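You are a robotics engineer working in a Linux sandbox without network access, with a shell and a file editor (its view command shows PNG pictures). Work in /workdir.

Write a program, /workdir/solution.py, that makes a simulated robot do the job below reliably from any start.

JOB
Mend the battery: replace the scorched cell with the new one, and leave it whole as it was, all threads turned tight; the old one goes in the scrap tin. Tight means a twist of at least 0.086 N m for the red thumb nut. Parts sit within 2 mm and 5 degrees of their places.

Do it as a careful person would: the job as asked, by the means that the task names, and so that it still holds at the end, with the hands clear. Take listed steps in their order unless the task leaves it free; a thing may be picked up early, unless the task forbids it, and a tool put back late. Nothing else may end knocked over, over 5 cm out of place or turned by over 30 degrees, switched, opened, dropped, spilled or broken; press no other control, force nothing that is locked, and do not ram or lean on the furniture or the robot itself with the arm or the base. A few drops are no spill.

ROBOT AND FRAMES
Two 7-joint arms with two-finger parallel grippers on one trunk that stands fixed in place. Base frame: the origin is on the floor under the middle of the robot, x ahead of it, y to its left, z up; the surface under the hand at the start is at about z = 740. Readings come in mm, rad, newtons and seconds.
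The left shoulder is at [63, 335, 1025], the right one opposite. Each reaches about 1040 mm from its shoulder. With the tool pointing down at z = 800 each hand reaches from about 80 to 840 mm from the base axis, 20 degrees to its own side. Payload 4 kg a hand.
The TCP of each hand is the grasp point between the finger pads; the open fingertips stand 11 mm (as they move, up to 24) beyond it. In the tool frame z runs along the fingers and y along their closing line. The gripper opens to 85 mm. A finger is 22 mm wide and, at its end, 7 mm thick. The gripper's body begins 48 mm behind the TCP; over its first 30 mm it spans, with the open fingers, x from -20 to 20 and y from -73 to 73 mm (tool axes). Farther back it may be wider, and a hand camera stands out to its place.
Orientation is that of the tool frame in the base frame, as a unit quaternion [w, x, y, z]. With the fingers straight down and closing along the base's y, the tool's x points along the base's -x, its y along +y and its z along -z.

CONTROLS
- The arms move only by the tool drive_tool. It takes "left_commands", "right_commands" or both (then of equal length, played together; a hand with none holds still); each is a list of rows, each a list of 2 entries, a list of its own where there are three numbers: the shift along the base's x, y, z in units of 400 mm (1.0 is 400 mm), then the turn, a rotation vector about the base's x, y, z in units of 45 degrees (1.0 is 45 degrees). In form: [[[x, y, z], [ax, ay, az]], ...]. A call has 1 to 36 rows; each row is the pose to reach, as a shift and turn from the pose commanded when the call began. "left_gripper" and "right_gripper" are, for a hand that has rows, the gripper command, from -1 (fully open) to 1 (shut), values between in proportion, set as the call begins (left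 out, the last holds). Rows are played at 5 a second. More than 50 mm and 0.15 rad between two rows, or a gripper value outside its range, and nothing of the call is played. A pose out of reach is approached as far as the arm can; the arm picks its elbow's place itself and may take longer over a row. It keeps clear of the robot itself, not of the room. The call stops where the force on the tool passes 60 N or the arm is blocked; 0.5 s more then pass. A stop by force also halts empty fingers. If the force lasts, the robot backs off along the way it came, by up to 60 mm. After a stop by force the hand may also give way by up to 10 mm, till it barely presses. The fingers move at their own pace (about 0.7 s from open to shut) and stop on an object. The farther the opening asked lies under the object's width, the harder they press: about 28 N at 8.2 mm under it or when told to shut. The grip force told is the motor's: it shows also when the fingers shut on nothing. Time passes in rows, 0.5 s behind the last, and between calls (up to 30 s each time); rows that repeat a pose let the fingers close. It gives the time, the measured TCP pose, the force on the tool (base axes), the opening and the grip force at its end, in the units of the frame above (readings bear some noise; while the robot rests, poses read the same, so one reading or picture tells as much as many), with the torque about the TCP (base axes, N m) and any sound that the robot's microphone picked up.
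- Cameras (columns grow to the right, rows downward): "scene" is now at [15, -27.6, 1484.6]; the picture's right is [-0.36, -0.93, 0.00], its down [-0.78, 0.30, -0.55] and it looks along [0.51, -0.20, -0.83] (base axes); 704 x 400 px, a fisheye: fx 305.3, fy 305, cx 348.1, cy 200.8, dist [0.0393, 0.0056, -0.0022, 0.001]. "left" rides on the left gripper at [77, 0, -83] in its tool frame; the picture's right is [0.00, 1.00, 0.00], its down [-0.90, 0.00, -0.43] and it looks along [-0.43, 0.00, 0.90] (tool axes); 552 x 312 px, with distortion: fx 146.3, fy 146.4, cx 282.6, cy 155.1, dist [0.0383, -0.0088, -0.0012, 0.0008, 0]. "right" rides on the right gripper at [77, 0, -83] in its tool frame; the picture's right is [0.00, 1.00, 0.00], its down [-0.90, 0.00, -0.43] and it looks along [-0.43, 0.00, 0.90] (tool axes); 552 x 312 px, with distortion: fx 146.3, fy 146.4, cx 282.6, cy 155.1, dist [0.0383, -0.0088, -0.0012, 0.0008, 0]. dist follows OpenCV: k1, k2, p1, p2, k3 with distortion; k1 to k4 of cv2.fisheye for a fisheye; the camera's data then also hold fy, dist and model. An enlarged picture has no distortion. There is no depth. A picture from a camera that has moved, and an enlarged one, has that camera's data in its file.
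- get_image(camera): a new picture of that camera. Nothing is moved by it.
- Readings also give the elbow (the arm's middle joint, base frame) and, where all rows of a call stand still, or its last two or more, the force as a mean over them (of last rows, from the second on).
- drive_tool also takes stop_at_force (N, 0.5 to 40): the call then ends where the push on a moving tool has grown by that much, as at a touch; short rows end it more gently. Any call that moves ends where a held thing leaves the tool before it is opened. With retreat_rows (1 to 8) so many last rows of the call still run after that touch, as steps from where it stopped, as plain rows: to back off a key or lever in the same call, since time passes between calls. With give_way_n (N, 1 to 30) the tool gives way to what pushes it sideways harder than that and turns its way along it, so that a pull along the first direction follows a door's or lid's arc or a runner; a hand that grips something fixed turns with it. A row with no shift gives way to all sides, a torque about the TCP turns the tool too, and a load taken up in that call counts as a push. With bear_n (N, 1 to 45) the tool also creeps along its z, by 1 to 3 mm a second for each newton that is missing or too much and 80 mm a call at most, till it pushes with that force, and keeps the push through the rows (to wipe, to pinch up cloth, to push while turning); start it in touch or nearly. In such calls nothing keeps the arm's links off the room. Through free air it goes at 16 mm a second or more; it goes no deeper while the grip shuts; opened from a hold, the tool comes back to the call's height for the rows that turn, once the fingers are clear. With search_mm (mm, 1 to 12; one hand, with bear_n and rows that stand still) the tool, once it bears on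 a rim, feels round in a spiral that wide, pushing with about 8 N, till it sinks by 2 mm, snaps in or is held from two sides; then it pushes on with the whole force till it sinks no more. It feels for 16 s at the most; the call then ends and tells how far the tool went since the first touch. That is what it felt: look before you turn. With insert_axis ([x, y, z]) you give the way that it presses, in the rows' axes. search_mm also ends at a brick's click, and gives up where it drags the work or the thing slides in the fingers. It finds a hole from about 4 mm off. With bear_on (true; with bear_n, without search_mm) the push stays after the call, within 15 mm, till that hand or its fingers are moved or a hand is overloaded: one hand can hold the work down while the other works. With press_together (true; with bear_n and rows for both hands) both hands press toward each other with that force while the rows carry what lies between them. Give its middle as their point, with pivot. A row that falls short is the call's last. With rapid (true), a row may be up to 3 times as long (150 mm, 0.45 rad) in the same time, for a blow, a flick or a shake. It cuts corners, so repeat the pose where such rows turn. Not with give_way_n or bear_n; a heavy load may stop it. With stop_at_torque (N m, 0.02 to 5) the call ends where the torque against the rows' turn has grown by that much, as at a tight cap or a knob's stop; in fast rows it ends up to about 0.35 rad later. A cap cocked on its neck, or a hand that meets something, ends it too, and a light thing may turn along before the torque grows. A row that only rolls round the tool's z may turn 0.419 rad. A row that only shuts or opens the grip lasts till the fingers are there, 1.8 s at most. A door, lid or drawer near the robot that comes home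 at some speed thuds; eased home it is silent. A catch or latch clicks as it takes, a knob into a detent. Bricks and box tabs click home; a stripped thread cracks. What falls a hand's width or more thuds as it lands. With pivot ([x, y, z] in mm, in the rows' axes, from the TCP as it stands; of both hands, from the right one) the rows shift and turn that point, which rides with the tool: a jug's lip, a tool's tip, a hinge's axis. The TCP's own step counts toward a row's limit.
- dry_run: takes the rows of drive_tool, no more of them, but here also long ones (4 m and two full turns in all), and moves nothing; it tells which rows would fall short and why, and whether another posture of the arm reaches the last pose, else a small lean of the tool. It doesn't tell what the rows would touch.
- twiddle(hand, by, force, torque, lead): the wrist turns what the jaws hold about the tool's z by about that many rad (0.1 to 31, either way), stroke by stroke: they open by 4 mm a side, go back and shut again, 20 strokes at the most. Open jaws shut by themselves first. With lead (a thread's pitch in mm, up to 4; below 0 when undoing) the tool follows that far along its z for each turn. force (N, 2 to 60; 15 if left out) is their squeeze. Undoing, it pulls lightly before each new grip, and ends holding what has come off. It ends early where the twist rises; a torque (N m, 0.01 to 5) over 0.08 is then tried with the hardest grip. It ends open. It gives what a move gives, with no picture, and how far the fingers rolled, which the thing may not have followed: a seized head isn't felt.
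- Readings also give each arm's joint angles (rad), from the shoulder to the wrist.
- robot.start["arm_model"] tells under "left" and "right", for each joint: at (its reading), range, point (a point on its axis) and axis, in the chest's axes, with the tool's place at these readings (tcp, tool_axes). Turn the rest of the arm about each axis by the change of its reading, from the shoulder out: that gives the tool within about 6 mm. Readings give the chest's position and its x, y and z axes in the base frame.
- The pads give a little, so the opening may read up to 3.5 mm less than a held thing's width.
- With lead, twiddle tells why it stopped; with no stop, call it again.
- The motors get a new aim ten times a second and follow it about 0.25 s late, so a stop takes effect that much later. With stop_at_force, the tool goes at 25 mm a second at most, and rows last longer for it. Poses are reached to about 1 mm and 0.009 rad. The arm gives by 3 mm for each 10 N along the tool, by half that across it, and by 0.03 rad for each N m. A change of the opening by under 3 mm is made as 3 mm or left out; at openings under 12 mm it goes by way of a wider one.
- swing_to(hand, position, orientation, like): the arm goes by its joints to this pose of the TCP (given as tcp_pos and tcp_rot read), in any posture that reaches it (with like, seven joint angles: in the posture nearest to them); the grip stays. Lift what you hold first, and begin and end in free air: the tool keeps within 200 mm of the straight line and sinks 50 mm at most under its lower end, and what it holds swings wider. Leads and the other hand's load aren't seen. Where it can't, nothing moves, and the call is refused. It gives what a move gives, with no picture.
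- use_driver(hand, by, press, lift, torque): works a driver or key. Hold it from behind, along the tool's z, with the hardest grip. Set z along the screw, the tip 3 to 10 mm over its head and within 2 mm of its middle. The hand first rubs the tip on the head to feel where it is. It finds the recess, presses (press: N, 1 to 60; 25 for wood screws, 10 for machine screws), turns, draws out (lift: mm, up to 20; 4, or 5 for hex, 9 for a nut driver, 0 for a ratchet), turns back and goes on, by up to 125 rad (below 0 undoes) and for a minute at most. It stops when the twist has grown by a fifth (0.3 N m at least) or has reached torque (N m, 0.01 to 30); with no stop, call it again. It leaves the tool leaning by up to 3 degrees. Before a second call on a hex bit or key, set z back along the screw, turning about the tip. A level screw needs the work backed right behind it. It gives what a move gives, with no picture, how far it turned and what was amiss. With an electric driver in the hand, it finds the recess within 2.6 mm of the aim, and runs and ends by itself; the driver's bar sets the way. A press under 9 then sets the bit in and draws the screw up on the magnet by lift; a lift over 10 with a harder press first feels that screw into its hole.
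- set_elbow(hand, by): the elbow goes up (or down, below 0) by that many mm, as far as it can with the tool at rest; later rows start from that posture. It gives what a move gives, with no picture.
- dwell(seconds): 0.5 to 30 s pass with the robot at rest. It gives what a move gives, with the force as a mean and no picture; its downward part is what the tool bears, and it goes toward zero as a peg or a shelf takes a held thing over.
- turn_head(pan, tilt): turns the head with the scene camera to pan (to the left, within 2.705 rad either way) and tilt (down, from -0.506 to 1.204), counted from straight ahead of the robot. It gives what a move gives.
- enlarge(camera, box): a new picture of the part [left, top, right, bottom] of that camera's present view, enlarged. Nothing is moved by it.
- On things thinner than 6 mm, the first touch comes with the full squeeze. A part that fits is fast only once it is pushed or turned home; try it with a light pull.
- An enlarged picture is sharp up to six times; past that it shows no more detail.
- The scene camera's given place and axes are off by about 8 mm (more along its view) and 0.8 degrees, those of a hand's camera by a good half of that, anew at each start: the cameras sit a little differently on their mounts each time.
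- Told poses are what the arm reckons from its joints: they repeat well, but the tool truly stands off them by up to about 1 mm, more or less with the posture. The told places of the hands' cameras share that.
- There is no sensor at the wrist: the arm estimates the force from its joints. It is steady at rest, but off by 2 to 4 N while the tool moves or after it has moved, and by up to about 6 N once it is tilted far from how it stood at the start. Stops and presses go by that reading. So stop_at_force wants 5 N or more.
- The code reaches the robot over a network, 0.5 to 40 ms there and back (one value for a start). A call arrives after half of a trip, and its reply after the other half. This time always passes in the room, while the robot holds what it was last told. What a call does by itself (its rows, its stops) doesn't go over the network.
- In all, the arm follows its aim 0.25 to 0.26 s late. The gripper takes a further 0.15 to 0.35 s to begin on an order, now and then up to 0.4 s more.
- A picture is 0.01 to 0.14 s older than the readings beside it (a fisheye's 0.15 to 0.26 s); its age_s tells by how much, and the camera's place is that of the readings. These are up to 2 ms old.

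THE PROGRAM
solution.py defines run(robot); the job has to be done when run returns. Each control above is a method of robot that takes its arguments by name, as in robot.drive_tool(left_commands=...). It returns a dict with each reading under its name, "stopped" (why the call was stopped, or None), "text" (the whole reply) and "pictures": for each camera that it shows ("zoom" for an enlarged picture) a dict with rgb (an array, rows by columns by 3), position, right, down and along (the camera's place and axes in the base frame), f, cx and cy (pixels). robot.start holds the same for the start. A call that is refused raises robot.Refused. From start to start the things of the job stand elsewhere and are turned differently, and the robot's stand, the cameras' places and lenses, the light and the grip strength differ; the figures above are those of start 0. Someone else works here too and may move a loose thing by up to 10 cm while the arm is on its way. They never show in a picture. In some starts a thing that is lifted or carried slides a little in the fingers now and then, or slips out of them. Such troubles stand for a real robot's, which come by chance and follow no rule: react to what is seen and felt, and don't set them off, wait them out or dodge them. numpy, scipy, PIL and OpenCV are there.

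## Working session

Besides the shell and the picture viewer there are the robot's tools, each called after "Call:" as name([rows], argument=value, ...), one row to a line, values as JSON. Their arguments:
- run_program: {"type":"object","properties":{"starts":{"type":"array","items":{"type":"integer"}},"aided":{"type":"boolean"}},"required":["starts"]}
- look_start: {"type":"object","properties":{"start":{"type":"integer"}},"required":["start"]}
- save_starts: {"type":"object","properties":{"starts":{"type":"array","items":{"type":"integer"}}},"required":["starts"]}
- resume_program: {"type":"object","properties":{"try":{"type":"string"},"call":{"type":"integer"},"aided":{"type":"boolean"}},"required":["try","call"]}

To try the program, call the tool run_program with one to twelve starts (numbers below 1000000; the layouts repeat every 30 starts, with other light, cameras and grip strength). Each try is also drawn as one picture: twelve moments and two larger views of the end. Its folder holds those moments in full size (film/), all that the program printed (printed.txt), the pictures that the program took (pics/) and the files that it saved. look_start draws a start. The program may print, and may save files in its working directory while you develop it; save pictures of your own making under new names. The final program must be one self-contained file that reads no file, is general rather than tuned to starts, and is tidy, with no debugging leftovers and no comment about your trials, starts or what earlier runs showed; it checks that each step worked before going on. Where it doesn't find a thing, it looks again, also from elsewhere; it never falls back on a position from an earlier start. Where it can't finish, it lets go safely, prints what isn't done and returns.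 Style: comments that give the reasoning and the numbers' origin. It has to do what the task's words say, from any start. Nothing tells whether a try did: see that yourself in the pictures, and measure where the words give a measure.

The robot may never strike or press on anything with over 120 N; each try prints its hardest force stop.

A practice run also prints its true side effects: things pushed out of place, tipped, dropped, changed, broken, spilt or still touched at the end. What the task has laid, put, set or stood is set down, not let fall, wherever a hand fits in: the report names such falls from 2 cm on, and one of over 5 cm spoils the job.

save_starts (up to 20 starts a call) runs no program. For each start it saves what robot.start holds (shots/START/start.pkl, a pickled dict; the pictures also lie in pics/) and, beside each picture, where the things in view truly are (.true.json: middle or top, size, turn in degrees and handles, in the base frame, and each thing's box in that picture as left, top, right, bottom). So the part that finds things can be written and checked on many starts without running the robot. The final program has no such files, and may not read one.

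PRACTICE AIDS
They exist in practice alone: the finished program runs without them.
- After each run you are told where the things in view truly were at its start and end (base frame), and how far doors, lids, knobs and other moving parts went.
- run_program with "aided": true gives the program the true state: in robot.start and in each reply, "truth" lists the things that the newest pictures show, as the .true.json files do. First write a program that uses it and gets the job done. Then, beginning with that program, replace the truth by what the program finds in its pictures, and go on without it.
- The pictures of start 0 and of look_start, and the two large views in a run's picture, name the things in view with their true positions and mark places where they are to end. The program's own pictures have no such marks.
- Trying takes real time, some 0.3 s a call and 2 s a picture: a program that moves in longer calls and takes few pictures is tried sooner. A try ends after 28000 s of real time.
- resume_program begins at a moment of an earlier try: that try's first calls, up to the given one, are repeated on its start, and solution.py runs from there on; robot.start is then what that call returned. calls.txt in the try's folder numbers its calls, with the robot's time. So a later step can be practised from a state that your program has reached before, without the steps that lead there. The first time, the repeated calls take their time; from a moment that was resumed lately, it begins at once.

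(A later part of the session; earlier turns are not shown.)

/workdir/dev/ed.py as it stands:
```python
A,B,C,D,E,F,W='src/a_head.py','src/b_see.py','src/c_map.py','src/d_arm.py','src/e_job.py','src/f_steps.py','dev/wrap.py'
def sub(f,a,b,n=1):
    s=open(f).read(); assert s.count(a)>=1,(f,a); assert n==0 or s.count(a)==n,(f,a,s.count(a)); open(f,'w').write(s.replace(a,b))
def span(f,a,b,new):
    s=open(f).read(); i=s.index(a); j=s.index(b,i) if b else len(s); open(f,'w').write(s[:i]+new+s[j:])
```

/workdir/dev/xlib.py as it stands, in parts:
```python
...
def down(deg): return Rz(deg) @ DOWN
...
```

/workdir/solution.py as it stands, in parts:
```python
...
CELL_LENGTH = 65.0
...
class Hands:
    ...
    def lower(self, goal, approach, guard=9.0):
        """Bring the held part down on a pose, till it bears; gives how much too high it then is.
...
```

```bash
cd /workdir && cat src/e_job.py
```

```text
# ---------------------------------------------------------------- handling parts

LEFT_REST = hand_down(375, 100, 1060, 0)        # clear of the right hand's camera and elbow


class Hands:
    """Finding, picking up and putting down the parts, and what is known of where they are."""

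    def __init__(self, robot):
        self.right, self.left = Arm(robot, "right"), Arm(robot, "left")
        self.eye = Eye(robot, self.right)
        self.bench = None
        self.things = {}                    # poses of the case and of all that lies about
        self.fitted = {LID, BAR, OLD_CELL, *NUTS}       # what is in its place in the battery
        self.astray = set()                 # parts that have slipped out and fallen somewhere
        self.slot = None                    # pose of the scorched cell in the case
        self.undone = dict.fromkeys(NUTS, 0)            # how far each nut is turned from tight
        self.held = self.grasp = None       # the part in the right hand, and its pose in the tool frame
        self.close_views = []               # the pictures of the latest close look
        self.failed = []                    # the tool's poses in grips that have just failed
        self.surveys = 0
        self.attempt = 0                    # at the present step; later attempts try other ways

    def seat(self, part):
        """Where a part belongs in the battery."""
        case = self.things[CASE]
        if part in CELLS:
            return case * self.slot
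        if part in NUTS:
            height = LID_TOP_Z - BOARD_Z + PITCH * np.clip(self.undone[part], 0, THREAD) / 360
            return case * Pose.flat(STUDS[NUTS.index(part)], 0, height, 0)
        return case.raised((RIM_Z if part is LID else BAR_Z) - BOARD_Z)

    def over_case(self, pose):
        return outside_by(pose.at[:2], self.things[CASE], CASE.size) == 0

    def forget(self, part):
        """A part is no longer where it was."""
        self.things.pop(part, None)
        self.fitted.discard(part)
        self.astray.discard(part)

    def lose(self, part):
        self.forget(part)
        self.astray.add(part)

    def others(self, *parts):
        return {part: pose for part, pose in self.things.items() if part not in parts}

    # ------------------------------------------------ getting about

    def rise(self):
        if self.right.pose.at[2] < SAFE_Z - 3:
            self.right.go(self.right.pose.raised(SAFE_Z - self.right.pose.at[2]))

    def travel(self, goal, opening=None):
        """To a pose at the safe height or above; by the board's middle if the wall is in the way.
        The map has wall and leaflet as near as they can be, so past that the hand feels its way."""
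        arm = self.right
        goal = goal.raised(max(SAFE_Z - goal.at[2], 0))
        self.rise()
        if self.bench:
            heights, width = self.bench.heights({}), opening or arm.opening
            if min(headroom(heights, pose, width) for pose in arm.way(goal)) < 0:
                middle = Pose([*self.bench.board.at[:2], goal.at[2]], goal.axes)
                arm.go(Pose(middle.at, arm.pose.axes), opening)
                arm.go(middle)
                way = (goal.at - middle.at) / max(apart(goal, middle), 1)
                if headroom(heights, goal, width) < 0 and not arm.feel(goal, stride=12, way=way):
                    arm.go(middle)
                    raise Trouble("there is no room for the hand")
        arm.go(goal, opening)
        self.mind_elbow()

    def mind_elbow(self):
        """Rolling the wrist tips the elbow sideways, where the wall is; at its highest it is over the arm."""
        across = about(UP, -bearing(self.right.pose)) @ (self.right.elbow - SHOULDERS["right"])
        if abs(across[1]) > 130:
            self.right.call("set_elbow", by=200)

    # ------------------------------------------------ finding things

    def look(self, points=None, margin=0.0):
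        view = self.eye.look(points, margin)
        if self.held:
            grown = (self.held.points - self.held.middle) * (1 + 6 / self.held.size) + self.held.middle
            view.hiding = [(self.right.pose * self.grasp)(grown)]
        return view

    def survey(self):
        """Two pictures of the whole bench, each time from slightly other places. With a part in the
        hand they are taken low, and from the sides, since the part hides what is under it."""
        x, y = self.bench.board.at[:2] if self.bench else (470, -450)
        x += (0, -40, 40)[self.surveys % 3]
        self.surveys += 1
        views = []
        for shift in (150, 60, -40) if self.held else (100, -40):
            self.travel(hand_down(x, y + shift, 900 if self.held else 1020, 90), None if self.held else 85)
            views.append(self.look())
        self.bench = Bench(views)

    def viewpoint(self, part, pose, opening):
        """From where a part is looked at: from over it, but from beside it when the lid is carried,
        and turned or from nearer the board's middle where the hand has no room or does not reach."""
        wish = part.hand(pose) if not self.held else Pose(pose.at, self.right.pose.axes)
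        if self.held is LID:
            wish = LID.hand(pose).shifted(-110 * pose.axes[:, 1])
        heights = self.bench.heights({})
        for place in np.linspace(wish.at[:2], self.bench.board.at[:2], 9):
            tools = [hand_down(*place, SAFE_Z, wish.yaw + turn) for turn in sorted(range(-180, 180, 15), key=abs)]
            tool = max((tool for tool in tools if abs(wind(tool)) < 150),
                       key=lambda tool: min(headroom(heights, tool, opening), 0))
            if headroom(heights, tool, opening) >= 0 and spare_reach("right", tool) > 10:
                break
        return tool

    def inspect(self, part, guess):
        """A part's pose from close by, or None if it is not near the guess."""
        opening = self.right.opening if self.held else 85 if part in (LID, CASE) else 40
        fallen = part in self.astray
        # A leaning lid fits wrong tilts half well, and so does the bar any straight edge.
        enough = 0.6 if part is BAR or fallen and part is LID else 0.35
        for _ in range(3):
            tool = self.viewpoint(part, guess, opening)
            self.travel(tool, None if self.held else opening)
            views = [self.look(guess(part.points), 35 if fallen else 15)]
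            pose, quality = fit(part, guess, views, FLAT, 12)
            if fallen or quality > 0.15 and (part in CELLS or not self.bench.on_board(pose)):
                # A cell may lie on pegs, and what shows off the board may be on the table or be
                # a drawing on the leaflet: a second picture gives the height.
                sides = [tool.shifted(by * pose.axes[:, 1] * [1, 1, 0]) for by in (-70, 70)]
                self.travel(min(sides, key=lambda to: (spare_reach("right", to) < 0, apart(to, self.bench.board))))
                views.append(self.look(pose(part.points), 35 if fallen else 20))
                pose, quality = fit_fallen(part, pose, views) if fallen else fit(part, pose, views, LYING, 8)
            if quality < 0.25 or not self.bench.on_board(pose) and pose.at[2] + part.foot > BOARD_Z + 8:
                return None
            if part in CELLS:
                pose = views[0].red_end_first(pose) * Pose.flat(0.75, 0, 0, 0)      # half its pole
            if quality > enough and is_there(part, pose, views[0]) and apart(pose, guess) < 12:
                self.close_views = views
                return pose
            guess = pose
        return None

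    def built_in(self, part, pose):
        """Whether what was taken for a loose part is its like in the battery: a nut or a good cell."""
        likes = [self.seat(nut) for nut in self.fitted & set(NUTS)] if part in NUTS else []
        if part in CELLS and self.slot:
            likes = [self.things[CASE] * Pose.flat(along, 0, CELL_Z - BOARD_Z, 0)
                     for along in SLOTS if abs(along - self.slot.at[0]) > 1]
        return any(np.linalg.norm(pose.at - like.at) < 10 for like in likes)

    def find(self, part):
        """Look at a part where it was; if it is not there, search the bench, and for a fallen part
        the top of the case too. The closed case is found by its lid."""
        seen, lift = (LID, RIM_Z - BOARD_Z) if part is CASE and LID in self.fitted else (part, 0)
        before, level = self.things.get(part), BOARD_Z - part.foot + lift
        guesses = [before.raised(lift)] if before else self.bench.search(seen, level, self.things)
        for attempt in range(4):
            for guess in guesses:
                if before and part not in CELLS and abs(wrap(guess.yaw - before.yaw)) > 90:
                    guess = guess * HALF_TURN           # keep it the same way round
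                pose = self.inspect(seen, guess)
                if pose and not self.built_in(part, pose):
                    self.things[part] = pose.raised(-lift)
                    return self.things[part]
            if attempt < 3:
                self.survey()
                guesses = self.bench.search(seen, level, {} if attempt else self.others(part))
                if part in self.astray:
                    guesses += filter(self.over_case, self.bench.search(part, RIM_Z + 4 - part.foot, {}))
        raise Trouble(f"the {part.name} was not found")

    def check_grasp(self):
        """See whether a held nut or the lid has slid down the fingers, or the lid has swung. The
        bar and the cells show too little of their depth, and have no more than 6 to slide."""
        part, guess = self.held, self.right.pose * self.grasp
        if part in (LID, *NUTS):
            view = self.eye.look(guess(part.points), 14)
            pose, quality = fit(part, guess, [view], GRIPPED if part is LID else SLID, 8)
            grasp = self.right.pose.inverse() * pose
            if quality > 0.55 and abs(grasp.at[1]) < 2.5:       # it can only be midway between the pads
                self.grasp = grasp

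    # ------------------------------------------------ picking up and putting down

    def grip(self, part, pose, width, askew=0.0):
        """Shut the fingers on a part. One that leans is wider between them, by up to `askew`."""
        self.right.fingers(0)
        if not -3 < self.right.opening - width < 3 + askew:
            self.right.fingers(width + 8 + askew)
            raise Trouble(f"the fingers did not close on the {part.name}")
        self.right.holds = width
        if part in NUTS:                # being round, it may count as turned like the hand
            pose = Pose.flat(*pose.at, self.right.pose.yaw + 180)
        self.held, self.grasp = part, self.right.pose.inverse() * pose
        self.grasp.at[1] = 0.0          # the fingers centre it

    def reach_down(self, tool, opening):
        self.travel(tool, opening)
        if not (self.right.feel(tool.raised(10), stride=10) and self.right.feel(tool)):
            if self.right.pose.at[2] > tool.at[2] + 3:
                raise Trouble("something is in the fingers' way")

    def pick(self, part, pose, tool, width):
        askew = 0 if part in CELLS else 16 * np.radians(pose.tilt)
        self.reach_down(tool, width + askew / 2 + part.gap)
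        if part in self.things and self.attempt < 2:        # a loose part may have been moved since it was found
            view = self.look(pose(part.points), 10)
            seen, quality = fit(part, pose, [view], FLAT, 4)
            enough = 0.15 if part in NUTS else 0.3          # a nut may be half hidden by the case
            if quality < enough or apart(seen, pose) > 5 or width == part.width and not is_there(part, seen, view):
                raise Trouble(f"the {part.name} is no longer where it was seen")
        self.grip(part, part.levelled(pose), width, askew)
        self.forget(part)
        self.right.move(self.right.pose.raised(24), stride=2.5)     # slowly off studs and out of clips
        self.rise()

    def lower(self, goal, approach, guard=9.0):
        """Bring the held part down on a pose, till it bears; gives how much too high it then is.
        The last steps above `approach` are each aimed anew, which takes up the joints' play."""
        tool = goal * self.grasp.inverse()
        self.travel(tool)
        for height, stride in ((approach + 6, 10), (approach + 3, 2), (approach, 2)):
            if not self.right.feel(tool.raised(height), stride):
                break
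        else:
            self.right.feel(tool.raised(-3 - 0.7 * guard), guard=guard)     # the arm gives 0.5 per N
        if self.right.pose.at[2] > tool.at[2] + 2.5:
            self.check_grasp()
        return (self.right.pose * self.grasp).at[2] - goal.at[2]

    def let_go(self):
        self.right.fingers(self.right.opening + 8.5)
        self.held = self.grasp = None

    def parking(self, part, grasp=None):
        """A free place for a part, where the hand can put it down and take it again. Room is kept
        for the lid and the bar while the nuts come off."""
        things, case = self.others(part), self.things[CASE]
        for other in (LID, BAR, part) if part in NUTS and LID in self.fitted else (part,):
            heights = self.bench.heights(things)

            def worth(spot):
                score, pose = spot
                for tool in [other.hand(pose)] + ([pose * grasp.inverse()] if grasp and other is part else []):
                    score -= 0.01 * abs(wind(tool) + 50) + 50 * (abs(wind(tool)) > 140)
                    room = headroom(heights, tool, other.width + other.gap)
                    score += 5 * min(room, spare_reach("right", tool) - 10, 0)
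                return score

            things[other] = max(self.bench.free_spots(other, things, case), key=worth)[1]
        return things[part]

    def put_down(self, place):
        """Set the held part down. A slide in the fingers or a peg makes it touch up to 7 early; if it
        is more, something has come to lie there, and another place is taken."""
        part = self.held
        for _ in range(3):
            if self.lower(place, approach=6) < 7:
                break
            self.survey()
            for other in (TIN, NEW_CELL):
                if other in self.others(part):
                    self.find(other)
            place = self.parking(part, self.grasp)
        else:
            self.lower(place, approach=6)
        pose = self.right.pose * self.grasp
        self.things[part] = Pose.flat(*pose.at[:2], place.at[2], pose.yaw)
        self.let_go()
        self.rise()

    def clutter(self, part, pose):
        """The height map round a part that has just been found, with the pegs that showed beside it."""
        things = self.others(part, CASE) if self.over_case(pose) else self.others(part)
        heights = self.bench.heights(things, pose(part.points))
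        rgb, seen = from_above(self.close_views[:1], PEG_Z)
        pegs = seen & colours(rgb)["grey"] & (outside_by(GRID, self.bench.board, BOARD.size - 8) == 0)
        # The part's own edge blurs into a thin grey line.
        pegs = binary_opening(pegs & (outside_by(GRID, pose, part.size) > 0), np.ones((2, 2)))
        return np.where(pegs, np.maximum(heights, PEG_Z), heights)

    def pick_up(self, part):
        """Take a part from wherever it lies, by the grip that has most room and is nearest the usual one."""
        pose = self.find(part)
        heights, grips = self.clutter(part, pose), []
        level = Pose.flat(*pose.at, self.right.pose.yaw + 180) if part in NUTS else part.levelled(pose)
        for turn, shift in part.grips():
            width = CELL_LENGTH if part in CELLS and turn % 180 else part.width
            tool = part.hand(level * Pose.flat(shift, 0, tip_reach(width) - tip_reach(part.width), turn))
            # Up to 3 higher, the fingertips still reach 2 below a cell's axis, and 3 down the bar.
            lack = max(0.5 - min(headroom(heights, tool, opening) for opening in (width, width + part.gap + 1.5)), 0)
            cost = min(lack, 3) + 10 * np.log1p(max(lack - 3, 0)) + 20 * (abs(wind(tool)) > 160)
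            cost += (abs(turn) / 90 if part in NUTS else 2 * (turn != 0)) + 2 * (abs(shift) > 6) + 0.02 * abs(shift)
            cost += 8 * sum(apart(tool, old) < 4 and abs(wrap(tool.yaw - old.yaw, 180)) < 40 for old in self.failed)
            grips.append((cost, len(grips), tool.raised(min(lack, 3)), width))
        tool, width = min(grips)[2:]
        self.failed.append(tool)
        self.pick(part, pose, tool, width)
        self.failed.clear()
```

```bash
cd /workdir && cat src/f_steps.py
```

```text
# ---------------------------------------------------------------- the job

LEANING = (0.76, 0.82, -0.19, 1.68, 1.04, -0.38, -0.57)     # the left arm's posture at the case, elbow up
RIM = (73.5, 40.5)  # the middle of the case's walls, from its centre
MISSES = ((0, 0), (0, 0), (1, 0), (-1, 0), (0, 1), (0, -1))         # offsets for a part that won't go over a stud


class Job(Hands):
    """The steps of the repair. Each can be run again after a Trouble and goes on from what is."""

    def __init__(self, robot):
        super().__init__(robot)
        self.refused = robot.Refused
        self.home = None            # where the case stood at first
        self.bracing = None         # the left hand's way back, while it holds the case
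        self.rest_joints = self.left.joints

    def begin(self):
        """Find the closed case, and learn from it how the camera truly sits on the hand."""
        self.left.go(LEFT_REST)
        self.rest_joints = self.left.joints
        self.right.go(hand_down(450, -450, 1020, self.right.pose.yaw))
        self.survey()
        for guess in self.bench.search(LID, RIM_Z, {})[:1 + self.attempt]:
            views = []
            for ahead, z, yaw in ((0, 930, 90), (0, 845, 180), (55, 845, 90), (-55, 845, 90), (0, 845, 0)):
                self.right.go(hand_down(guess.at[0] + ahead, guess.at[1], z, yaw))
                self.mind_elbow()
                views.append(self.look(guess(LID.points), 30))
                if len(views) == 1:
                    guess, quality = fit(LID, guess, views, FLAT, 14)
                    if quality < 0.2:
                        break
            else:
                mount, lid, error = fit_mount(views, guess)
                if error < 0.3 and min(agreement(LID, lid, [view]) for view in views) > 0.3:
                    self.eye.mount = mount
                    self.home = self.things[CASE] = lid.raised(BOARD_Z - RIM_Z)
                    return
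        raise Trouble("the closed case was not found")

    def take_stock(self):
        """Nothing is opened before all that the job needs is found, and known as in the way."""
        self.survey()
        self.find(TIN)
        self.find(NEW_CELL)

    # ------------------------------------------------ nuts

    def sweep(self, nut):
        """The range of the wrist for a stroke: up to a half turn, in which the camera stays clear."""
        heights = self.bench.heights({})
        clear = {angle for angle in range(-150, 161, 10)
                 if headroom(heights, wound(nut, LID_TOP_Z + NUTS[0].grip, angle), 30) > 0}
        for span in (180, 150, 120, 90, 60, 30):
            for low in sorted(clear, key=lambda angle: abs(angle + span / 2 + 20)):
                if clear.issuperset(range(low, low + span + 1, 10)):
                    return low, low + span
        raise Trouble("there is no room to turn the nut")

    def saw_on_stud(self, part, pose):
        """Move the case to where a nut or its stud was seen. Dragged by one end, it turns about the other."""
        case, stud = self.things[CASE], STUDS[NUTS.index(part)]
        turn = np.degrees(case.inverse()(pose.at)[1] / (2 * stud))
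        self.things[CASE] = Pose.flat(*pose.at[:2], BOARD_Z, case.yaw + turn) * Pose.flat(-stud, 0, 0, 0)

    def centre_on(self, part, angle):
        """Set the open fingers round a nut on its stud. Off its middle they drag the loose case a
        little with each stroke, so they are set a trifle toward where it stood at first."""
        nut = self.seat(part)
        # Low on the stud the fingertips stay 3.5 over the lid, whose end they would catch and turn.
        tool = wound(nut, max(nut.at[2], LID_TOP_Z + 2.5) + part.grip, angle)
        if apart(tool, self.right.pose) > 4 or self.right.pose.at[2] > tool.at[2] + 4:
            self.reach_down(tool, 32)
        else:
            if self.right.opening < 28:
                self.right.fingers(32)
            if abs(self.right.turn_to(tool)) > 5:
                self.right.roll(self.right.turn_to(tool))
        nut, quality = fit(part, nut, [self.eye.look(nut(part.points), 8)], FLAT, 4)
        if quality < 0.4 or apart(nut, tool) > 5:
            raise Trouble(f"the {part.name} is not between the fingers")
        self.saw_on_stud(part, nut)
        back = self.home([STUDS[NUTS.index(part)], 0, 0]) - nut.at
        self.right.move(wound(nut.shifted(np.clip(0.1 * back, -0.5, 0.5)), tool.at[2], angle))

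    def undo(self, part, degrees):
        """Undo a nut by strokes of the wrist, that far from tight, and grip it."""
        low, high = self.sweep(self.seat(part))
        if self.undone[part] >= degrees:
            self.centre_on(part, high)
        while self.undone[part] < degrees:
            self.centre_on(part, low)
            self.right.fingers(12)
            if abs(self.right.opening - part.width) > 3:
                raise Trouble(f"the fingers did not close on the {part.name}")
            self.right.roll(high - low, PITCH * (high - low) / 360)
            self.undone[part] += high - low
        self.grip(part, self.seat(part), part.width)

    def thread_holds(self, part):
        """Lift the gripped nut and see what fits the picture better: a lid that has stayed, or one
        that has come along, level or tipping about the far end. If so, it is set down again."""
        self.saw_on_stud(part, self.right.pose * self.grasp)
        start, around = self.right.pose, self.seat(part)(box((-45, 45), (-45, 45), (0,)))
        lid, quality = fit(LID, self.seat(LID), [self.look(around)], FLAT, 6)
        if quality < 0.55:
            raise Trouble("the lid does not show beside the nut")
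        for height in (16, 26):         # the second only if both fit
            self.right.move(start.raised(height), stride=2)
            view, rise, stud = self.look(around), self.right.pose.at[2] - start.at[2], STUDS[NUTS.index(part)]
            tips = np.linspace(0, -np.sign(stud) * np.degrees(rise / (abs(stud) + LID.size[0] / 2)), 3)
            lifted = [lid * Pose([stud, 0, rise], about([0, 1, 0], tip)) * Pose.flat(-stud, 0, 0, 0) for tip in tips]
            stayed, *came = (agreement(LID, pose, [view], play=1) for pose in (lid, *lifted))   # the joints' play
            if min(stayed, max(came)) < 0.55:
                break
        if stayed > max(0.5, *came):
            return False
        self.right.feel(start)
        return True

    def unscrew(self, part):
        """Turn a nut off its stud and lift it."""
        nut = self.inspect(part, self.seat(part))
        if not nut:
            raise Trouble(f"the {part.name} is not on its stud")
        self.saw_on_stud(part, nut)
        for beyond in range(100, 1500, 180):
            self.undo(part, THREAD + beyond)
            if not self.thread_holds(part):
                self.fitted.discard(part)
                return self.rise()
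            self.let_go()
        raise Trouble(f"the {part.name} does not come off")

    def start_nut(self, part):
        """Set a nut on its stud and catch the thread; it is let go only once that holds."""
        self.pick_up(part)
        for miss in MISSES:
            self.find(CASE)
            self.undone[part] = THREAD
            low, high = self.sweep(self.seat(part))
            self.travel(wound(self.seat(part), SAFE_Z, high))
            self.check_grasp()
            # The lid has play on the studs, so the stud itself is the mark.
            stud = Pose.flat(*self.seat(part).at[:2], STUD_Z, 0)
            stud, quality = fit(STUD, stud, [self.look(stud(STUD.points), 8)], FLAT, 3)
            if quality > 0.5:
                self.saw_on_stud(part, stud)
            nut = Pose.flat(*self.seat(part).at + [*miss, 0], (self.right.pose * self.grasp).yaw)
            if abs(self.lower(nut, approach=4)) < 3.5:
                self.fitted.add(part)       # if anything goes wrong from here on, it must not be lifted
                self.right.roll(low - high, -1.0)
                self.undone[part] -= high - low
                if self.thread_holds(part):
                    return self.let_go()
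                self.fitted.discard(part)
        raise Trouble(f"the {part.name} does not catch its thread")

    def screw_on(self, part):
        if part in self.fitted:
            self.find(CASE)
            if not self.inspect(part, self.seat(part)):
                self.lose(part)
        if part not in self.fitted:
            self.start_nut(part)
        self.tighten(part)

    def tighten(self, part):
        """Twiddle till the twist holds twice. 0.13 and 0.15 N m are well over the 0.086 asked for,
        and under the 0.2 at which the loose case would turn along."""
        low, high = self.sweep(self.seat(part))
        rises = 0
        for _ in range(int(self.undone[part] / (high - low)) + 6):
            stroke = 17 if rises else high - low - 5
            self.centre_on(part, high)
            self.right.call("twiddle", by=float(np.radians(stroke)), lead=PITCH, torque=0.15 if rises else 0.13)
            rises = rises + 1 if "rose to the torque" in self.right.stopped else 0
            if not rises:
                self.undone[part] -= stroke
            elif rises == 2 and self.undone[part] < THREAD / 3:
                self.undone[part] = 0
                return self.rise()
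            elif rises == 2:
                self.unscrew(part)
                raise Trouble(f"the {part.name} binds before it is down")
        raise Trouble(f"the {part.name} does not get tight")

    # ------------------------------------------------ lid and bar

    def take_off(self, part):
        """Take a nut, the lid or the bar off the case and park it on the board."""
        if part not in self.fitted:
            return
        self.survey()
        self.find(CASE)
        place = self.parking(part)
        if part in NUTS:
            self.unscrew(part)
        else:
            self.pick(part, self.seat(part), part.hand(self.seat(part)), part.width)
        self.put_down(place)

    def put_on(self, part):
        """Lower the bar or the lid over the studs; only with both in their holes does it get down."""
        if part in self.fitted:
            return
        self.pick_up(part)
        for miss in MISSES:
            self.find(CASE)
            seat = self.seat(part)
            self.travel(part.hand(seat))
            self.check_grasp()
            # With one hole over its stud it would tip, and be too high by half the stud.
            stud = STUD_Z - seat.at[2]
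            if abs(self.lower(seat * Pose.flat(*miss, 0, 0), approach=stud + 3)) < stud / 3:
                self.let_go()
                return self.check_seat(part)
        raise Trouble(f"the {part.name} does not go over the studs")

    def check_seat(self, part):
        """Look at the bar or the lid as if it had fallen: left on a stud, it is over 5 too high."""
        seat = self.seat(part)
        self.lose(part)
        pose = self.things[part] = self.inspect(part, seat) or seat
        if pose.at[2] > seat.at[2] + 4:
            raise Trouble(f"the {part.name} does not sit on the case")
        self.forget(part)
        self.fitted.add(part)

    # ------------------------------------------------ cells

    def find_slot(self):
        """The scorched cell is the one that is not blue; the new one has to lie the same way round."""
        case, view = self.find(CASE), self.close_views[0]
        slots = [Pose.flat(along, 0, CELL_Z - BOARD_Z, 90) for along in SLOTS]
        blue = [colours(view.along_top(case * slot, -18, 18))["blue"].mean() for slot in slots]
        if np.sum(np.array(blue) > 0.4) != len(SLOTS) - 1:
            raise Trouble("it is not plain which cell is scorched")
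        self.slot = case.inverse() * view.red_end_first(case * slots[np.argmin(blue)])

    def holds(self):
        """Poses and openings for the left hand, best first. A fingertip lies on each of two rims at
        the case's left end, across it or across a corner; the hand leans far out, to leave the
        room above to the right hand."""
        case, heights = self.things[CASE], self.bench.heights({})
        along = min(-42, self.slot.at[0] - 22)
        holds = []
        for skew in (-60, -45, -30, -12, 12, 30, 45, 60):
            sine, cosine, side = abs(np.sin(np.radians(skew))), np.cos(np.radians(skew)), np.sign(skew)
            chord = min(2 * RIM[1] / cosine, (RIM[0] + along) / sine)
            middle = case([along - sine * chord / 2, side * (cosine * chord / 2 - RIM[1]), RIM_Z - BOARD_Z])
            opening, heading = chord - 4.4, case.yaw + 180 + skew       # the pads' middles over the rims
            for lean in (55, 65, 45):
                axes = hand_down(0, 0, 0, heading).axes @ about([0, 1, 0], lean)
                tool = Pose(middle + axes @ [11, 0, 2 - tip_reach(opening)], axes)
                # With the elbow up, the hand can come from headings up to 130.
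                cost = abs(heading - 105) + abs(skew) / 2 + abs(lean - 55) + 3 * max(heading - 125, 0)
                cost += 3 * max(30 - spare_reach("left", tool), 0) + 10 * max(5 - headroom(heights, tool, opening), 0)
                holds.append((cost, len(holds), tool, opening))
        return [hold[2:] for hold in sorted(holds)]

    def brace(self):
        """The clips hold a cell harder than the case weighs, so the left hand bears on the case."""
        for tool, opening in self.holds()[self.attempt:]:
            try:
                self.left.swing(tool.shifted(40 * UP - 60 * tool.axes[:, 2]), like=LEANING)
                break
            except self.refused:
                continue
        else:
            raise Trouble("the left hand cannot get to the case")
        self.bracing = self.left.pose
        self.left.go(tool.raised(12), opening)
        if self.left.feel(tool.raised(-12)) or abs(self.left.pose.at[2] - tool.at[2] - 1) > 4:
            raise Trouble("the left hand did not find the case's rim")
        self.left.move(self.left.pose.raised(-8))       # the arm gives, and so bears on with about 9 N

    def unbrace(self):
        if self.bracing:
            self.left.move(self.left.pose.raised(24))
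            self.left.move(self.bracing.raised(30))
            self.left.swing(LEFT_REST, like=self.rest_joints)
            self.bracing = None

    def pull_out(self, part, high=0.0):
        """Take a cell out of the slot, where it lies that much too high."""
        self.travel(Pose([*self.seat(part).at[:2], SAFE_Z + 25], self.cell_hand().axes), 27)
        self.brace()
        case, quality = fit(CASE, self.things[CASE], [self.look(self.things[CASE](CASE.points), 10)], FLAT, 8)
        if quality > 0.5:
            self.things[CASE] = case
        self.pick(part, self.seat(part).raised(high), self.cell_hand().raised(high), part.width)
        self.unbrace()

    def lies_in_tin(self):
        """Whether the scorched cell's red cap shows inside the tin."""
        tin = self.find(TIN)
        rgb, seen = from_above(self.close_views, BOARD_Z + 15)
        inside = seen & (outside_by(GRID, tin, TIN.size - 8) == 0)
        return np.sum(colours(rgb)["red"] & inside) * CELL_MM ** 2 > 40      # the cap shows 10 by 18

    def scrap_old_cell(self):
        if OLD_CELL in self.fitted:
            self.find(TIN)
            self.find_slot()
            self.pull_out(OLD_CELL)
        elif self.lies_in_tin():
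            return
        else:
            self.pick_up(OLD_CELL)
        tin, heights = self.find(TIN), self.bench.heights({})
        place = max((tin * Pose.flat(0, 0, 4 - OLD_CELL.foot, turn) for turn in (0, 180)),      # its floor is 4 up
                    key=lambda pose: 10 * min(headroom(heights, pose * self.grasp.inverse(), 27), 0)
                    - abs(wind(pose * self.grasp.inverse())) / 100)
        if self.lower(place, approach=8) > 15:      # on the rim it would be 18; less is a slide in the fingers
            raise Trouble("the scorched cell did not get to the tin's floor")
        self.let_go()
        self.things[OLD_CELL] = place
        if not self.lies_in_tin():
            raise Trouble("the scorched cell is not in the tin")

    def cell_hand(self):
        """The tool at the slot, the way round that suits the wrist."""
        return min((OLD_CELL.hand(self.seat(OLD_CELL) * turn) for turn in (Pose.flat(0, 0, 0, 0), HALF_TURN)),
                   key=lambda tool: abs(wind(tool)))

    def fit_new_cell(self):
        if NEW_CELL not in self.fitted:
            self.survey()
            self.pick_up(NEW_CELL)
            if abs(self.grasp.axes[0, 0]) < 0.9 or abs(self.grasp.at[0]) > 8 \
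                    or abs(wind(self.seat(NEW_CELL) * self.grasp.inverse())) > 150:
                self.put_down(self.parking(NEW_CELL, self.grasp))       # this grip would not do in the case
                self.pick_up(NEW_CELL)
            self.travel(self.seat(NEW_CELL) * self.grasp.inverse())
            self.find(CASE)
            # The clips snap at 10 N. On the case's wall it would be 27 too high; less may be a slide.
            if not -4 < self.lower(self.seat(NEW_CELL), approach=22, guard=22) < 15:
                raise Trouble("the new cell does not go into its clips")
            self.let_go()
            self.fitted.add(NEW_CELL)
        high = self.press_home()
        if high < -2.5:
            self.lose(NEW_CELL)
            raise Trouble("the new cell is not in the slot")
        self.find(CASE)
        seat = self.seat(NEW_CELL)
        if high > 2.5 or self.close_views[0].red_end_first(seat).axes[:, 0] @ seat.axes[:, 0] < 0:
            self.pull_out(NEW_CELL, high)
            raise Trouble("the new cell does not sit in its clips, or lies the wrong way round")

    def press_home(self):
        """Press on the new cell at both clips with the shut fingertips; gives how much too high it is."""
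        self.rise()
        heights = []
        for along in (-14, 14, -14):        # the first place again, for a cell that rocks
            tool = self.cell_hand().shifted(along * self.seat(NEW_CELL).axes[:, 0])
            tool.at[2] = CELL_Z + NEW_CELL.top + tip_reach(0)
            self.right.go(tool.raised(25), 0)
            self.right.feel(tool.raised(-14), guard=18)
            heights.append(self.right.pose.at[2] - tool.at[2])
            self.right.go(tool.raised(25))
        return max(heights[1:], key=abs)

    # ------------------------------------------------ when a step goes wrong, and the end

    def note_fall(self):
        """What has slipped out is looked for under the hand. A cell that falls over its slot is
        caught by the clips, and is pulled or pressed from there."""
        part, pose = self.held, self.right.pose * self.grasp
        self.held = self.grasp = None
        if part in CELLS and apart(pose, self.seat(part)) < 6:
            self.fitted.add(part)
            return
        level = self.seat(part).at[2] + 3 if self.over_case(pose) else BOARD_Z - part.foot
        self.lose(part)
        self.things[part] = Pose.flat(*pose.at[:2], level, pose.yaw)

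    def fetch(self, part):
        """Take up a fallen part. A nut that sits on its stud may be in the thread; it is tried with a
        pull first, since at the very mouth of the thread it would jam if it were turned back."""
        self.survey()
        if part in NUTS and apart(self.find(part), self.seat(part)) < 2.5:
            self.forget(part)
            self.fitted.add(part)
            self.undone[part] = THREAD + 100
            self.unscrew(part)
        else:
            self.pick_up(part)

    def free_hands(self):
        """Take both hands off the work, and park what is held or has fallen. A fallen cell is left
        to its own step, which takes it however it lies."""
        if self.held and not self.right.holds:
            self.note_fall()
        if self.held in self.fitted:
            self.let_go()
        if not self.held and self.right.pose.at[2] < SAFE_Z - 3:
            self.right.fingers(max(self.right.opening, 27))
        self.rise()
        self.unbrace()
        for part in self.astray - set(CELLS):
            self.fetch(part)
        if self.held:
            self.put_down(self.parking(self.held, self.grasp))

    def set_back(self):
        """If turning the nuts has dragged the case by over half of what is allowed, slide it back."""
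        for _ in range(3):
            case = self.find(CASE)
            if apart(case, self.home) < 25 and abs(wrap(case.yaw - self.home.yaw)) < 15:
                return
            self.reach_down(LID.hand(self.seat(LID)), LID.width + LID.gap)
            self.right.fingers(0)
            self.right.move(self.home * case.inverse() * self.right.pose, stride=3, stop_at_force=20)
            self.things[CASE] = self.home
            self.right.fingers(LID.width + LID.gap)
        raise Trouble("the case does not go back to its place")

    def finish(self):
        place = self.bench.board if self.bench else self.right.pose
        self.travel(hand_down(*place.at[:2], 1020, 90), 85)

    def steps(self):
        return ([("find the battery", self.begin), ("find the tin and the new cell", self.take_stock)]
                + [(f"take off the {part.name}", partial(self.take_off, part)) for part in (*NUTS, LID, BAR)]
                + [("put the scorched cell in the tin", self.scrap_old_cell), ("fit the new cell", self.fit_new_cell)]
                + [(f"put on the {part.name}", partial(self.put_on, part)) for part in (BAR, LID)]
                + [(f"screw on the {part.name}", partial(self.screw_on, part)) for part in NUTS]
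                + [("leave the battery in its place", self.set_back), ("take the hands clear", self.finish)])

    def carry_out(self, name, step):
        """Try a step till it works. A picture that shows nothing of use ends in a ValueError."""
        for self.attempt in range(ATTEMPTS):
            try:
                self.free_hands()
                step()
                return True
            except (Trouble, self.refused, ValueError) as trouble:
                print(f"{name}: {trouble}")
        return False


def run(robot):
    job = Job(robot)
    steps = job.steps()
    while steps and job.carry_out(*steps[0]):
        steps.pop(0)
    if steps:
        job.astray.clear()
        job.carry_out("let go", job.finish)
        print("Not done:", "; ".join(name for name, _ in steps))
    else:
        print("The battery is mended.")
```

```bash
cd /workdir && ls -d tries/* 2>/dev/null | tail -15; ls | head -50; cat dev/build.py; cat dev/tr.sh
```

```text
dev
pics
runs
shots
solution.py
src
start0
v
import sys, glob, pickle
# build.py [clean | dev [until] | resume RUN STEP [count]]
src=''.join(open(f).read().rstrip('\n')+'\n\n' for f in sorted(glob.glob('/workdir/src/*.py'))).rstrip('\n')+'\n'
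mode=sys.argv[1]
if mode!='clean':
    res,until=None,99
    if mode=='dev' and len(sys.argv)>2: until=int(sys.argv[2])
    if mode=='resume':
        res=pickle.load(open(f'/workdir/runs/{sys.argv[2]}/state{sys.argv[3]}.pkl','rb')); print('call',res['call'])
        if len(sys.argv)>4: until=int(sys.argv[4])
    src+=f'\nRESUME={res!r}\nUNTIL={until}\n'+open('/workdir/dev/wrap.py').read()
open('/workdir/solution.py','w').write(src); compile(src,'s','exec')
#!/bin/bash
# tr.sh run n-th-trouble before after   (T=regex keeps those truth entries)
f=/tmp/log_$1.txt
python3 - "$1" "$T" > $f <<'P'
import sys,re
last=None
for l in open(f'/workdir/runs/{sys.argv[1]}/log.txt'):
    l=l.rstrip()
    if l.startswith('     T '):
        if not sys.argv[2]: continue
        e='; '.join(x for x in l[7:].split('; ') if re.match(sys.argv[2],x))
        if e and e!=last: print('     T',e)
        last=e; continue
    l=re.sub(r'stopped in row \d+ \(\w+ hand\): ','',l); l=re.sub(r'; the commanded pose[^\[]*','',l); l=re.sub(r'\["left joints allow.*','',l); l=l.replace(' drive ',' ')
    print(re.sub(r' +',' ',l))
P
if [[ "$2" =~ ^[0-9]+$ ]]; then l=$(grep -n '!!!!' $f | sed -n "${2}p" | cut -d: -f1); else l=$(grep -n -- "$2" $f | sed -n "${N:-1}p" | cut -d: -f1); fi
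sed -n "$((l>${3:-12}?l-${3:-12}:1)),$((l+${4:-0}))p" $f | cut -c1-${W:-150}
```

```bash
cd /workdir && ls runs | tail -12; d=$(ls runs | grep -E '154' | tail -1); echo $d; grep -n "STEP\|====" runs/$d/log.txt | head -20
```

```text
036_start146
036_start147
037_start140
037_start148
037_start149
037_start150
037_start151
037_start152
037_start153
037_start154
037_start155
037_start156
037_start154
2:==== 0 find the battery attempt 0 call 1 t 0
36:==== 1 find the tin and the new cell attempt 0 call 19 t 24.3
61:==== 2 take off the left nut attempt 0 call 29 t 37.0
277:==== 3 take off the right nut attempt 0 call 129 t 216.1
587:==== 4 take off the lid attempt 0 call 276 t 454.1
637:==== 5 take off the clamp bar attempt 0 call 296 t 484.2
687:==== 6 put the scorched cell in the tin attempt 0 call 316 t 514.9
770:==== 7 fit the new cell attempt 0 call 349 t 582.3
865:==== 8 put on the clamp bar attempt 0 call 390 t 647.7
925:==== 9 put on the lid attempt 0 call 414 t 679.4
987:==== 10 screw on the left nut attempt 0 call 439 t 709.8
1167:==== 11 screw on the right nut attempt 0 call 520 t 943.6
1399:==== 12 leave the battery in its place attempt 0 call 627 t 1233.2
1408:==== 13 take the hands clear attempt 0 call 630 t 1239.2
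```

```bash
cd /workdir && grep -v "^     T " runs/037_start154/log.txt | awk '/==== 3 /{f=1} /==== 4 /{f=0} f' | cut -c1-140 | sed -n '12,50p'
```

```text
  > unscrew right nut
 136 225s r drive 401.3 -616.8 856.1 y24.7 t0.2 w39.6 F [ 1.  -1.1  1.2] j7 -89 ey -395   
     fit right nut [137] 400.8 -617.1 787.0 y-95.2 t0.0 d [ 0.1 -0.   0. ] q0.96
  > undo right nut 2300
 138 227s r drive 437.9 -476.2 855.7 y24.8 t0.3 w31.5 F [ 0.  -0.9 -0.5] j7 -106 ey -306   
 139 231s r drive 438.0 -476.6 855.8 y154.3 t0.2 w31.5 F [ 1.1 -1.1  0.3] j7 -1 ey -392   
 140 233s r drive 400.7 -616.9 855.7 y154.2 t0.1 w31.5 F [ 0.  -0.7 -0.8] j7 19 ey -463   
 141 235s r drive 400.8 -617.2 825.1 y154.2 t0.2 w31.5 F [ 0.7 -1.4  1.1] j7 19 ey -475 g9.0  
 142 237s r drive 400.8 -617.4 815.9 y153.9 t0.2 w31.5 F [ 1.5 -1.   0.6] j7 19 ey -479 g9.0  
     fit right nut [143] 400.8 -616.7 787.0 y-95.2 t0.0 d [-0.5  0.   0. ] q0.95
 144 238s r drive 401.0 -616.9 815.3 y153.9 t0.2 w31.5 F [ 0.9 -0.9  0.9] j7 19 ey -479   
 145 239s r drive 400.7 -617.3 815.4 y153.8 t0.3 w21.6 F [ 0.6 -3.8  1.7] j7 19 ey -479   
 146 242s r drive 400.5 -616.6 815.4 y-85.7 t0.4 w21.6 F [0.2 0.9 0.5] j7 111 ey -555   
 147 243s r drive 400.5 -616.6 815.4 y-85.7 t0.4 w32.4 F [0.4 0.6 0.4] j7 111 ey -555   
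 148 246s r drive 401.0 -617.2 815.8 y154.0 t0.1 w32.4 F [ 0.4 -1.8 -1.1] j7 19 ey -480   
     fit right nut [149] 401.2 -616.5 787.3 y-95.2 t0.0 d [-0.2  0.4  0. ] q0.96
 150 247s r drive 401.1 -616.0 814.9 y154.1 t0.1 w32.4 F [-0.7 -1.8  0.2] j7 19 ey -480   
 151 249s r drive 400.6 -617.1 814.8 y154.1 t0.0 w21.6 F [ 0.3 -2.5 -0.5] j7 19 ey -480   
 152 252s r drive 400.8 -616.6 815.1 y-85.5 t0.1 w21.6 F [ 1.1 -1.3  1.1] j7 112 ey -558   
 153 253s r drive 400.8 -616.6 815.1 y-85.7 t0.1 w32.4 F [ 1.8 -1.   1. ] j7 112 ey -558   
 154 256s r drive 401.3 -616.9 815.5 y154.1 t0.2 w32.4 F [ 0.8 -1.3 -0.1] j7 19 ey -481   
     fit right nut [155] 401.5 -616.0 787.5 y-95.0 t0.0 d [-0.5  0.2  0. ] q0.95
 156 257s r drive 401.4 -615.3 815.3 y154.2 t0.3 w32.4 F [-0.1 -1.7  0.2] j7 19 ey -478   
 157 258s r drive 401.2 -616.0 815.4 y154.2 t0.3 w21.6 F [ 0.5 -4.3  0.7] j7 19 ey -478   
 158 261s r drive 400.8 -615.5 815.7 y-85.5 t0.3 w21.6 F [ 1.1 -2.2 -0.5] j7 112 ey -558   
 159 263s r drive 400.8 -615.5 815.7 y-85.7 t0.3 w32.4 F [ 1.2 -1.7 -0.9] j7 112 ey -558   
 160 266s r drive 400.5 -615.6 816.1 y154.2 t0.0 w32.4 F [ 0.9 -0.2 -0.3] j7 19 ey -480   
     fit right nut [161] 401.4 -614.9 787.8 y-94.9 t0.0 d [-1.1 -0.2  0. ] q0.96
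 162 267s r drive 401.9 -615.1 814.8 y154.3 t0.1 w32.4 F [ 1.  -2.7 -0.2] j7 19 ey -480   
 163 268s r drive 401.4 -615.6 815.0 y154.3 t0.1 w21.6 F [ 0.2 -5.4  1.4] j7 19 ey -480   
 164 271s r drive 401.2 -615.0 815.2 y-85.5 t0.2 w21.6 F [-2.2 -1.8  0.6] j7 111 ey -558   
 165 272s r drive 401.3 -615.1 815.2 y-85.7 t0.2 w32.4 F [ 1.1 -2.1 -1.2] j7 111 ey -557   
 166 275s r drive 401.8 -615.8 815.5 y154.6 t0.2 w32.4 F [-0.2 -0.3  0. ] j7 19 ey -481   
     fit right nut [167] 402.1 -614.9 788.1 y-95.0 t0.0 d [-0.   0.7  0. ] q0.93
 168 276s r drive 401.3 -614.5 815.3 y154.1 t0.3 w32.4 F [-0.1 -0.4 -0.7] j7 18 ey -480   
 169 278s r drive 401.0 -615.3 815.3 y154.1 t0.4 w21.6 F [-0.9 -2.8  1.3] j7 18 ey -480   
 170 281s r drive 401.5 -615.0 815.6 y-85.7 t0.5 w21.6 F [-0.2 -2.2  0.5] j7 111 ey -558   
 171 282s r drive 401.5 -615.0 815.6 y-85.7 t0.5 w32.4 F [ 0.1 -0.6  0. ] j7 111 ey -558   
 172 285s r drive 401.5 -615.2 815.2 y154.6 t0.0 w32.4 F [ 1.  -1.5 -1.2] j7 19 ey -481   
```

```bash
cd /workdir && python3 - <<'P'
exec(open('dev/ed.py').read())
sub(E,'''        """Set the held part down. A slide in the fingers or a peg makes it touch up to 7 early; if it
        is more, something has come to lie there, and another place is taken."""
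        part = self.held
        for _ in range(3):
            if self.lower(place, approach=6) < 7:
''','''        """Set the held part down. A slide in the fingers or a peg makes it touch up to 7 early (13 for a
        cell held by its ends); if it is more, something has come to lie there, and another place is taken."""
        part, slide = self.held, 13 if self.right.holds == CELL_LENGTH else 7
        for _ in range(3):
            if self.lower(place, approach=6) < slide:
''')
P
python3 dev/build.py clean && awk 'length>120' solution.py | wc -l && python3 -m pyflakes solution.py; python3 -c "import pycodestyle" ; wc solution.py; cp -r src dev/src_038; grep -n "truth\|open(\|pickle\|start[0-9]" solution.py
```

```text
0
 1468  9453 74745 solution.py
python3.13: No module named pyflakes
Traceback (most recent call last):
  File "<string>", line 1, in <module>
    import pycodestyle
ModuleNotFoundError: No module named 'pycodestyle'
```

```bash
cd /workdir && python3 - <<'P'
import ast,re,collections
s=open('solution.py').read()
t=ast.parse(s)
names=collections.Counter()
for n in ast.walk(t):
    if isinstance(n,ast.Name) and isinstance(n.ctx,ast.Load): names[n.id]+=1
    if isinstance(n,ast.Attribute) and isinstance(n.ctx,ast.Load): names[n.attr]+=1
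defs=set()
for n in ast.walk(t):
    if isinstance(n,(ast.FunctionDef,ast.ClassDef)): defs.add(n.name)
    if isinstance(n,(ast.Import,ast.ImportFrom)):
        for a in n.names: defs.add((a.asname or a.name))
    if isinstance(n,ast.Name) and isinstance(n.ctx,ast.Store): defs.add(n.id)
    if isinstance(n,ast.Attribute) and isinstance(n.ctx,ast.Store): defs.add(n.attr)
    if isinstance(n,ast.arg): defs.add(n.arg)
print([d for d in defs if not names[d]])
P
sed -n '130,142p' solution.py
```

```text
['run', '__call__', '_', '__mul__']
        blocks += [pad * [1, side, 1], links * [1, side, 1]]
    return blocks


# ---------------------------------------------------------------- seeing

def colours(rgb):
    """Colour classes of pixels. Differences are taken per unit of brightness, so shade does not
    matter; each bound lies between what the parts and their surroundings give in any light."""
    r, g, b = rgb[..., 0], rgb[..., 1], rgb[..., 2]
    total = r + g + b + 30
    green = g - np.maximum(r, b) > 0.015 * total
    blue = (b - r > 0.05 * total) & (g > r) & ~green
```

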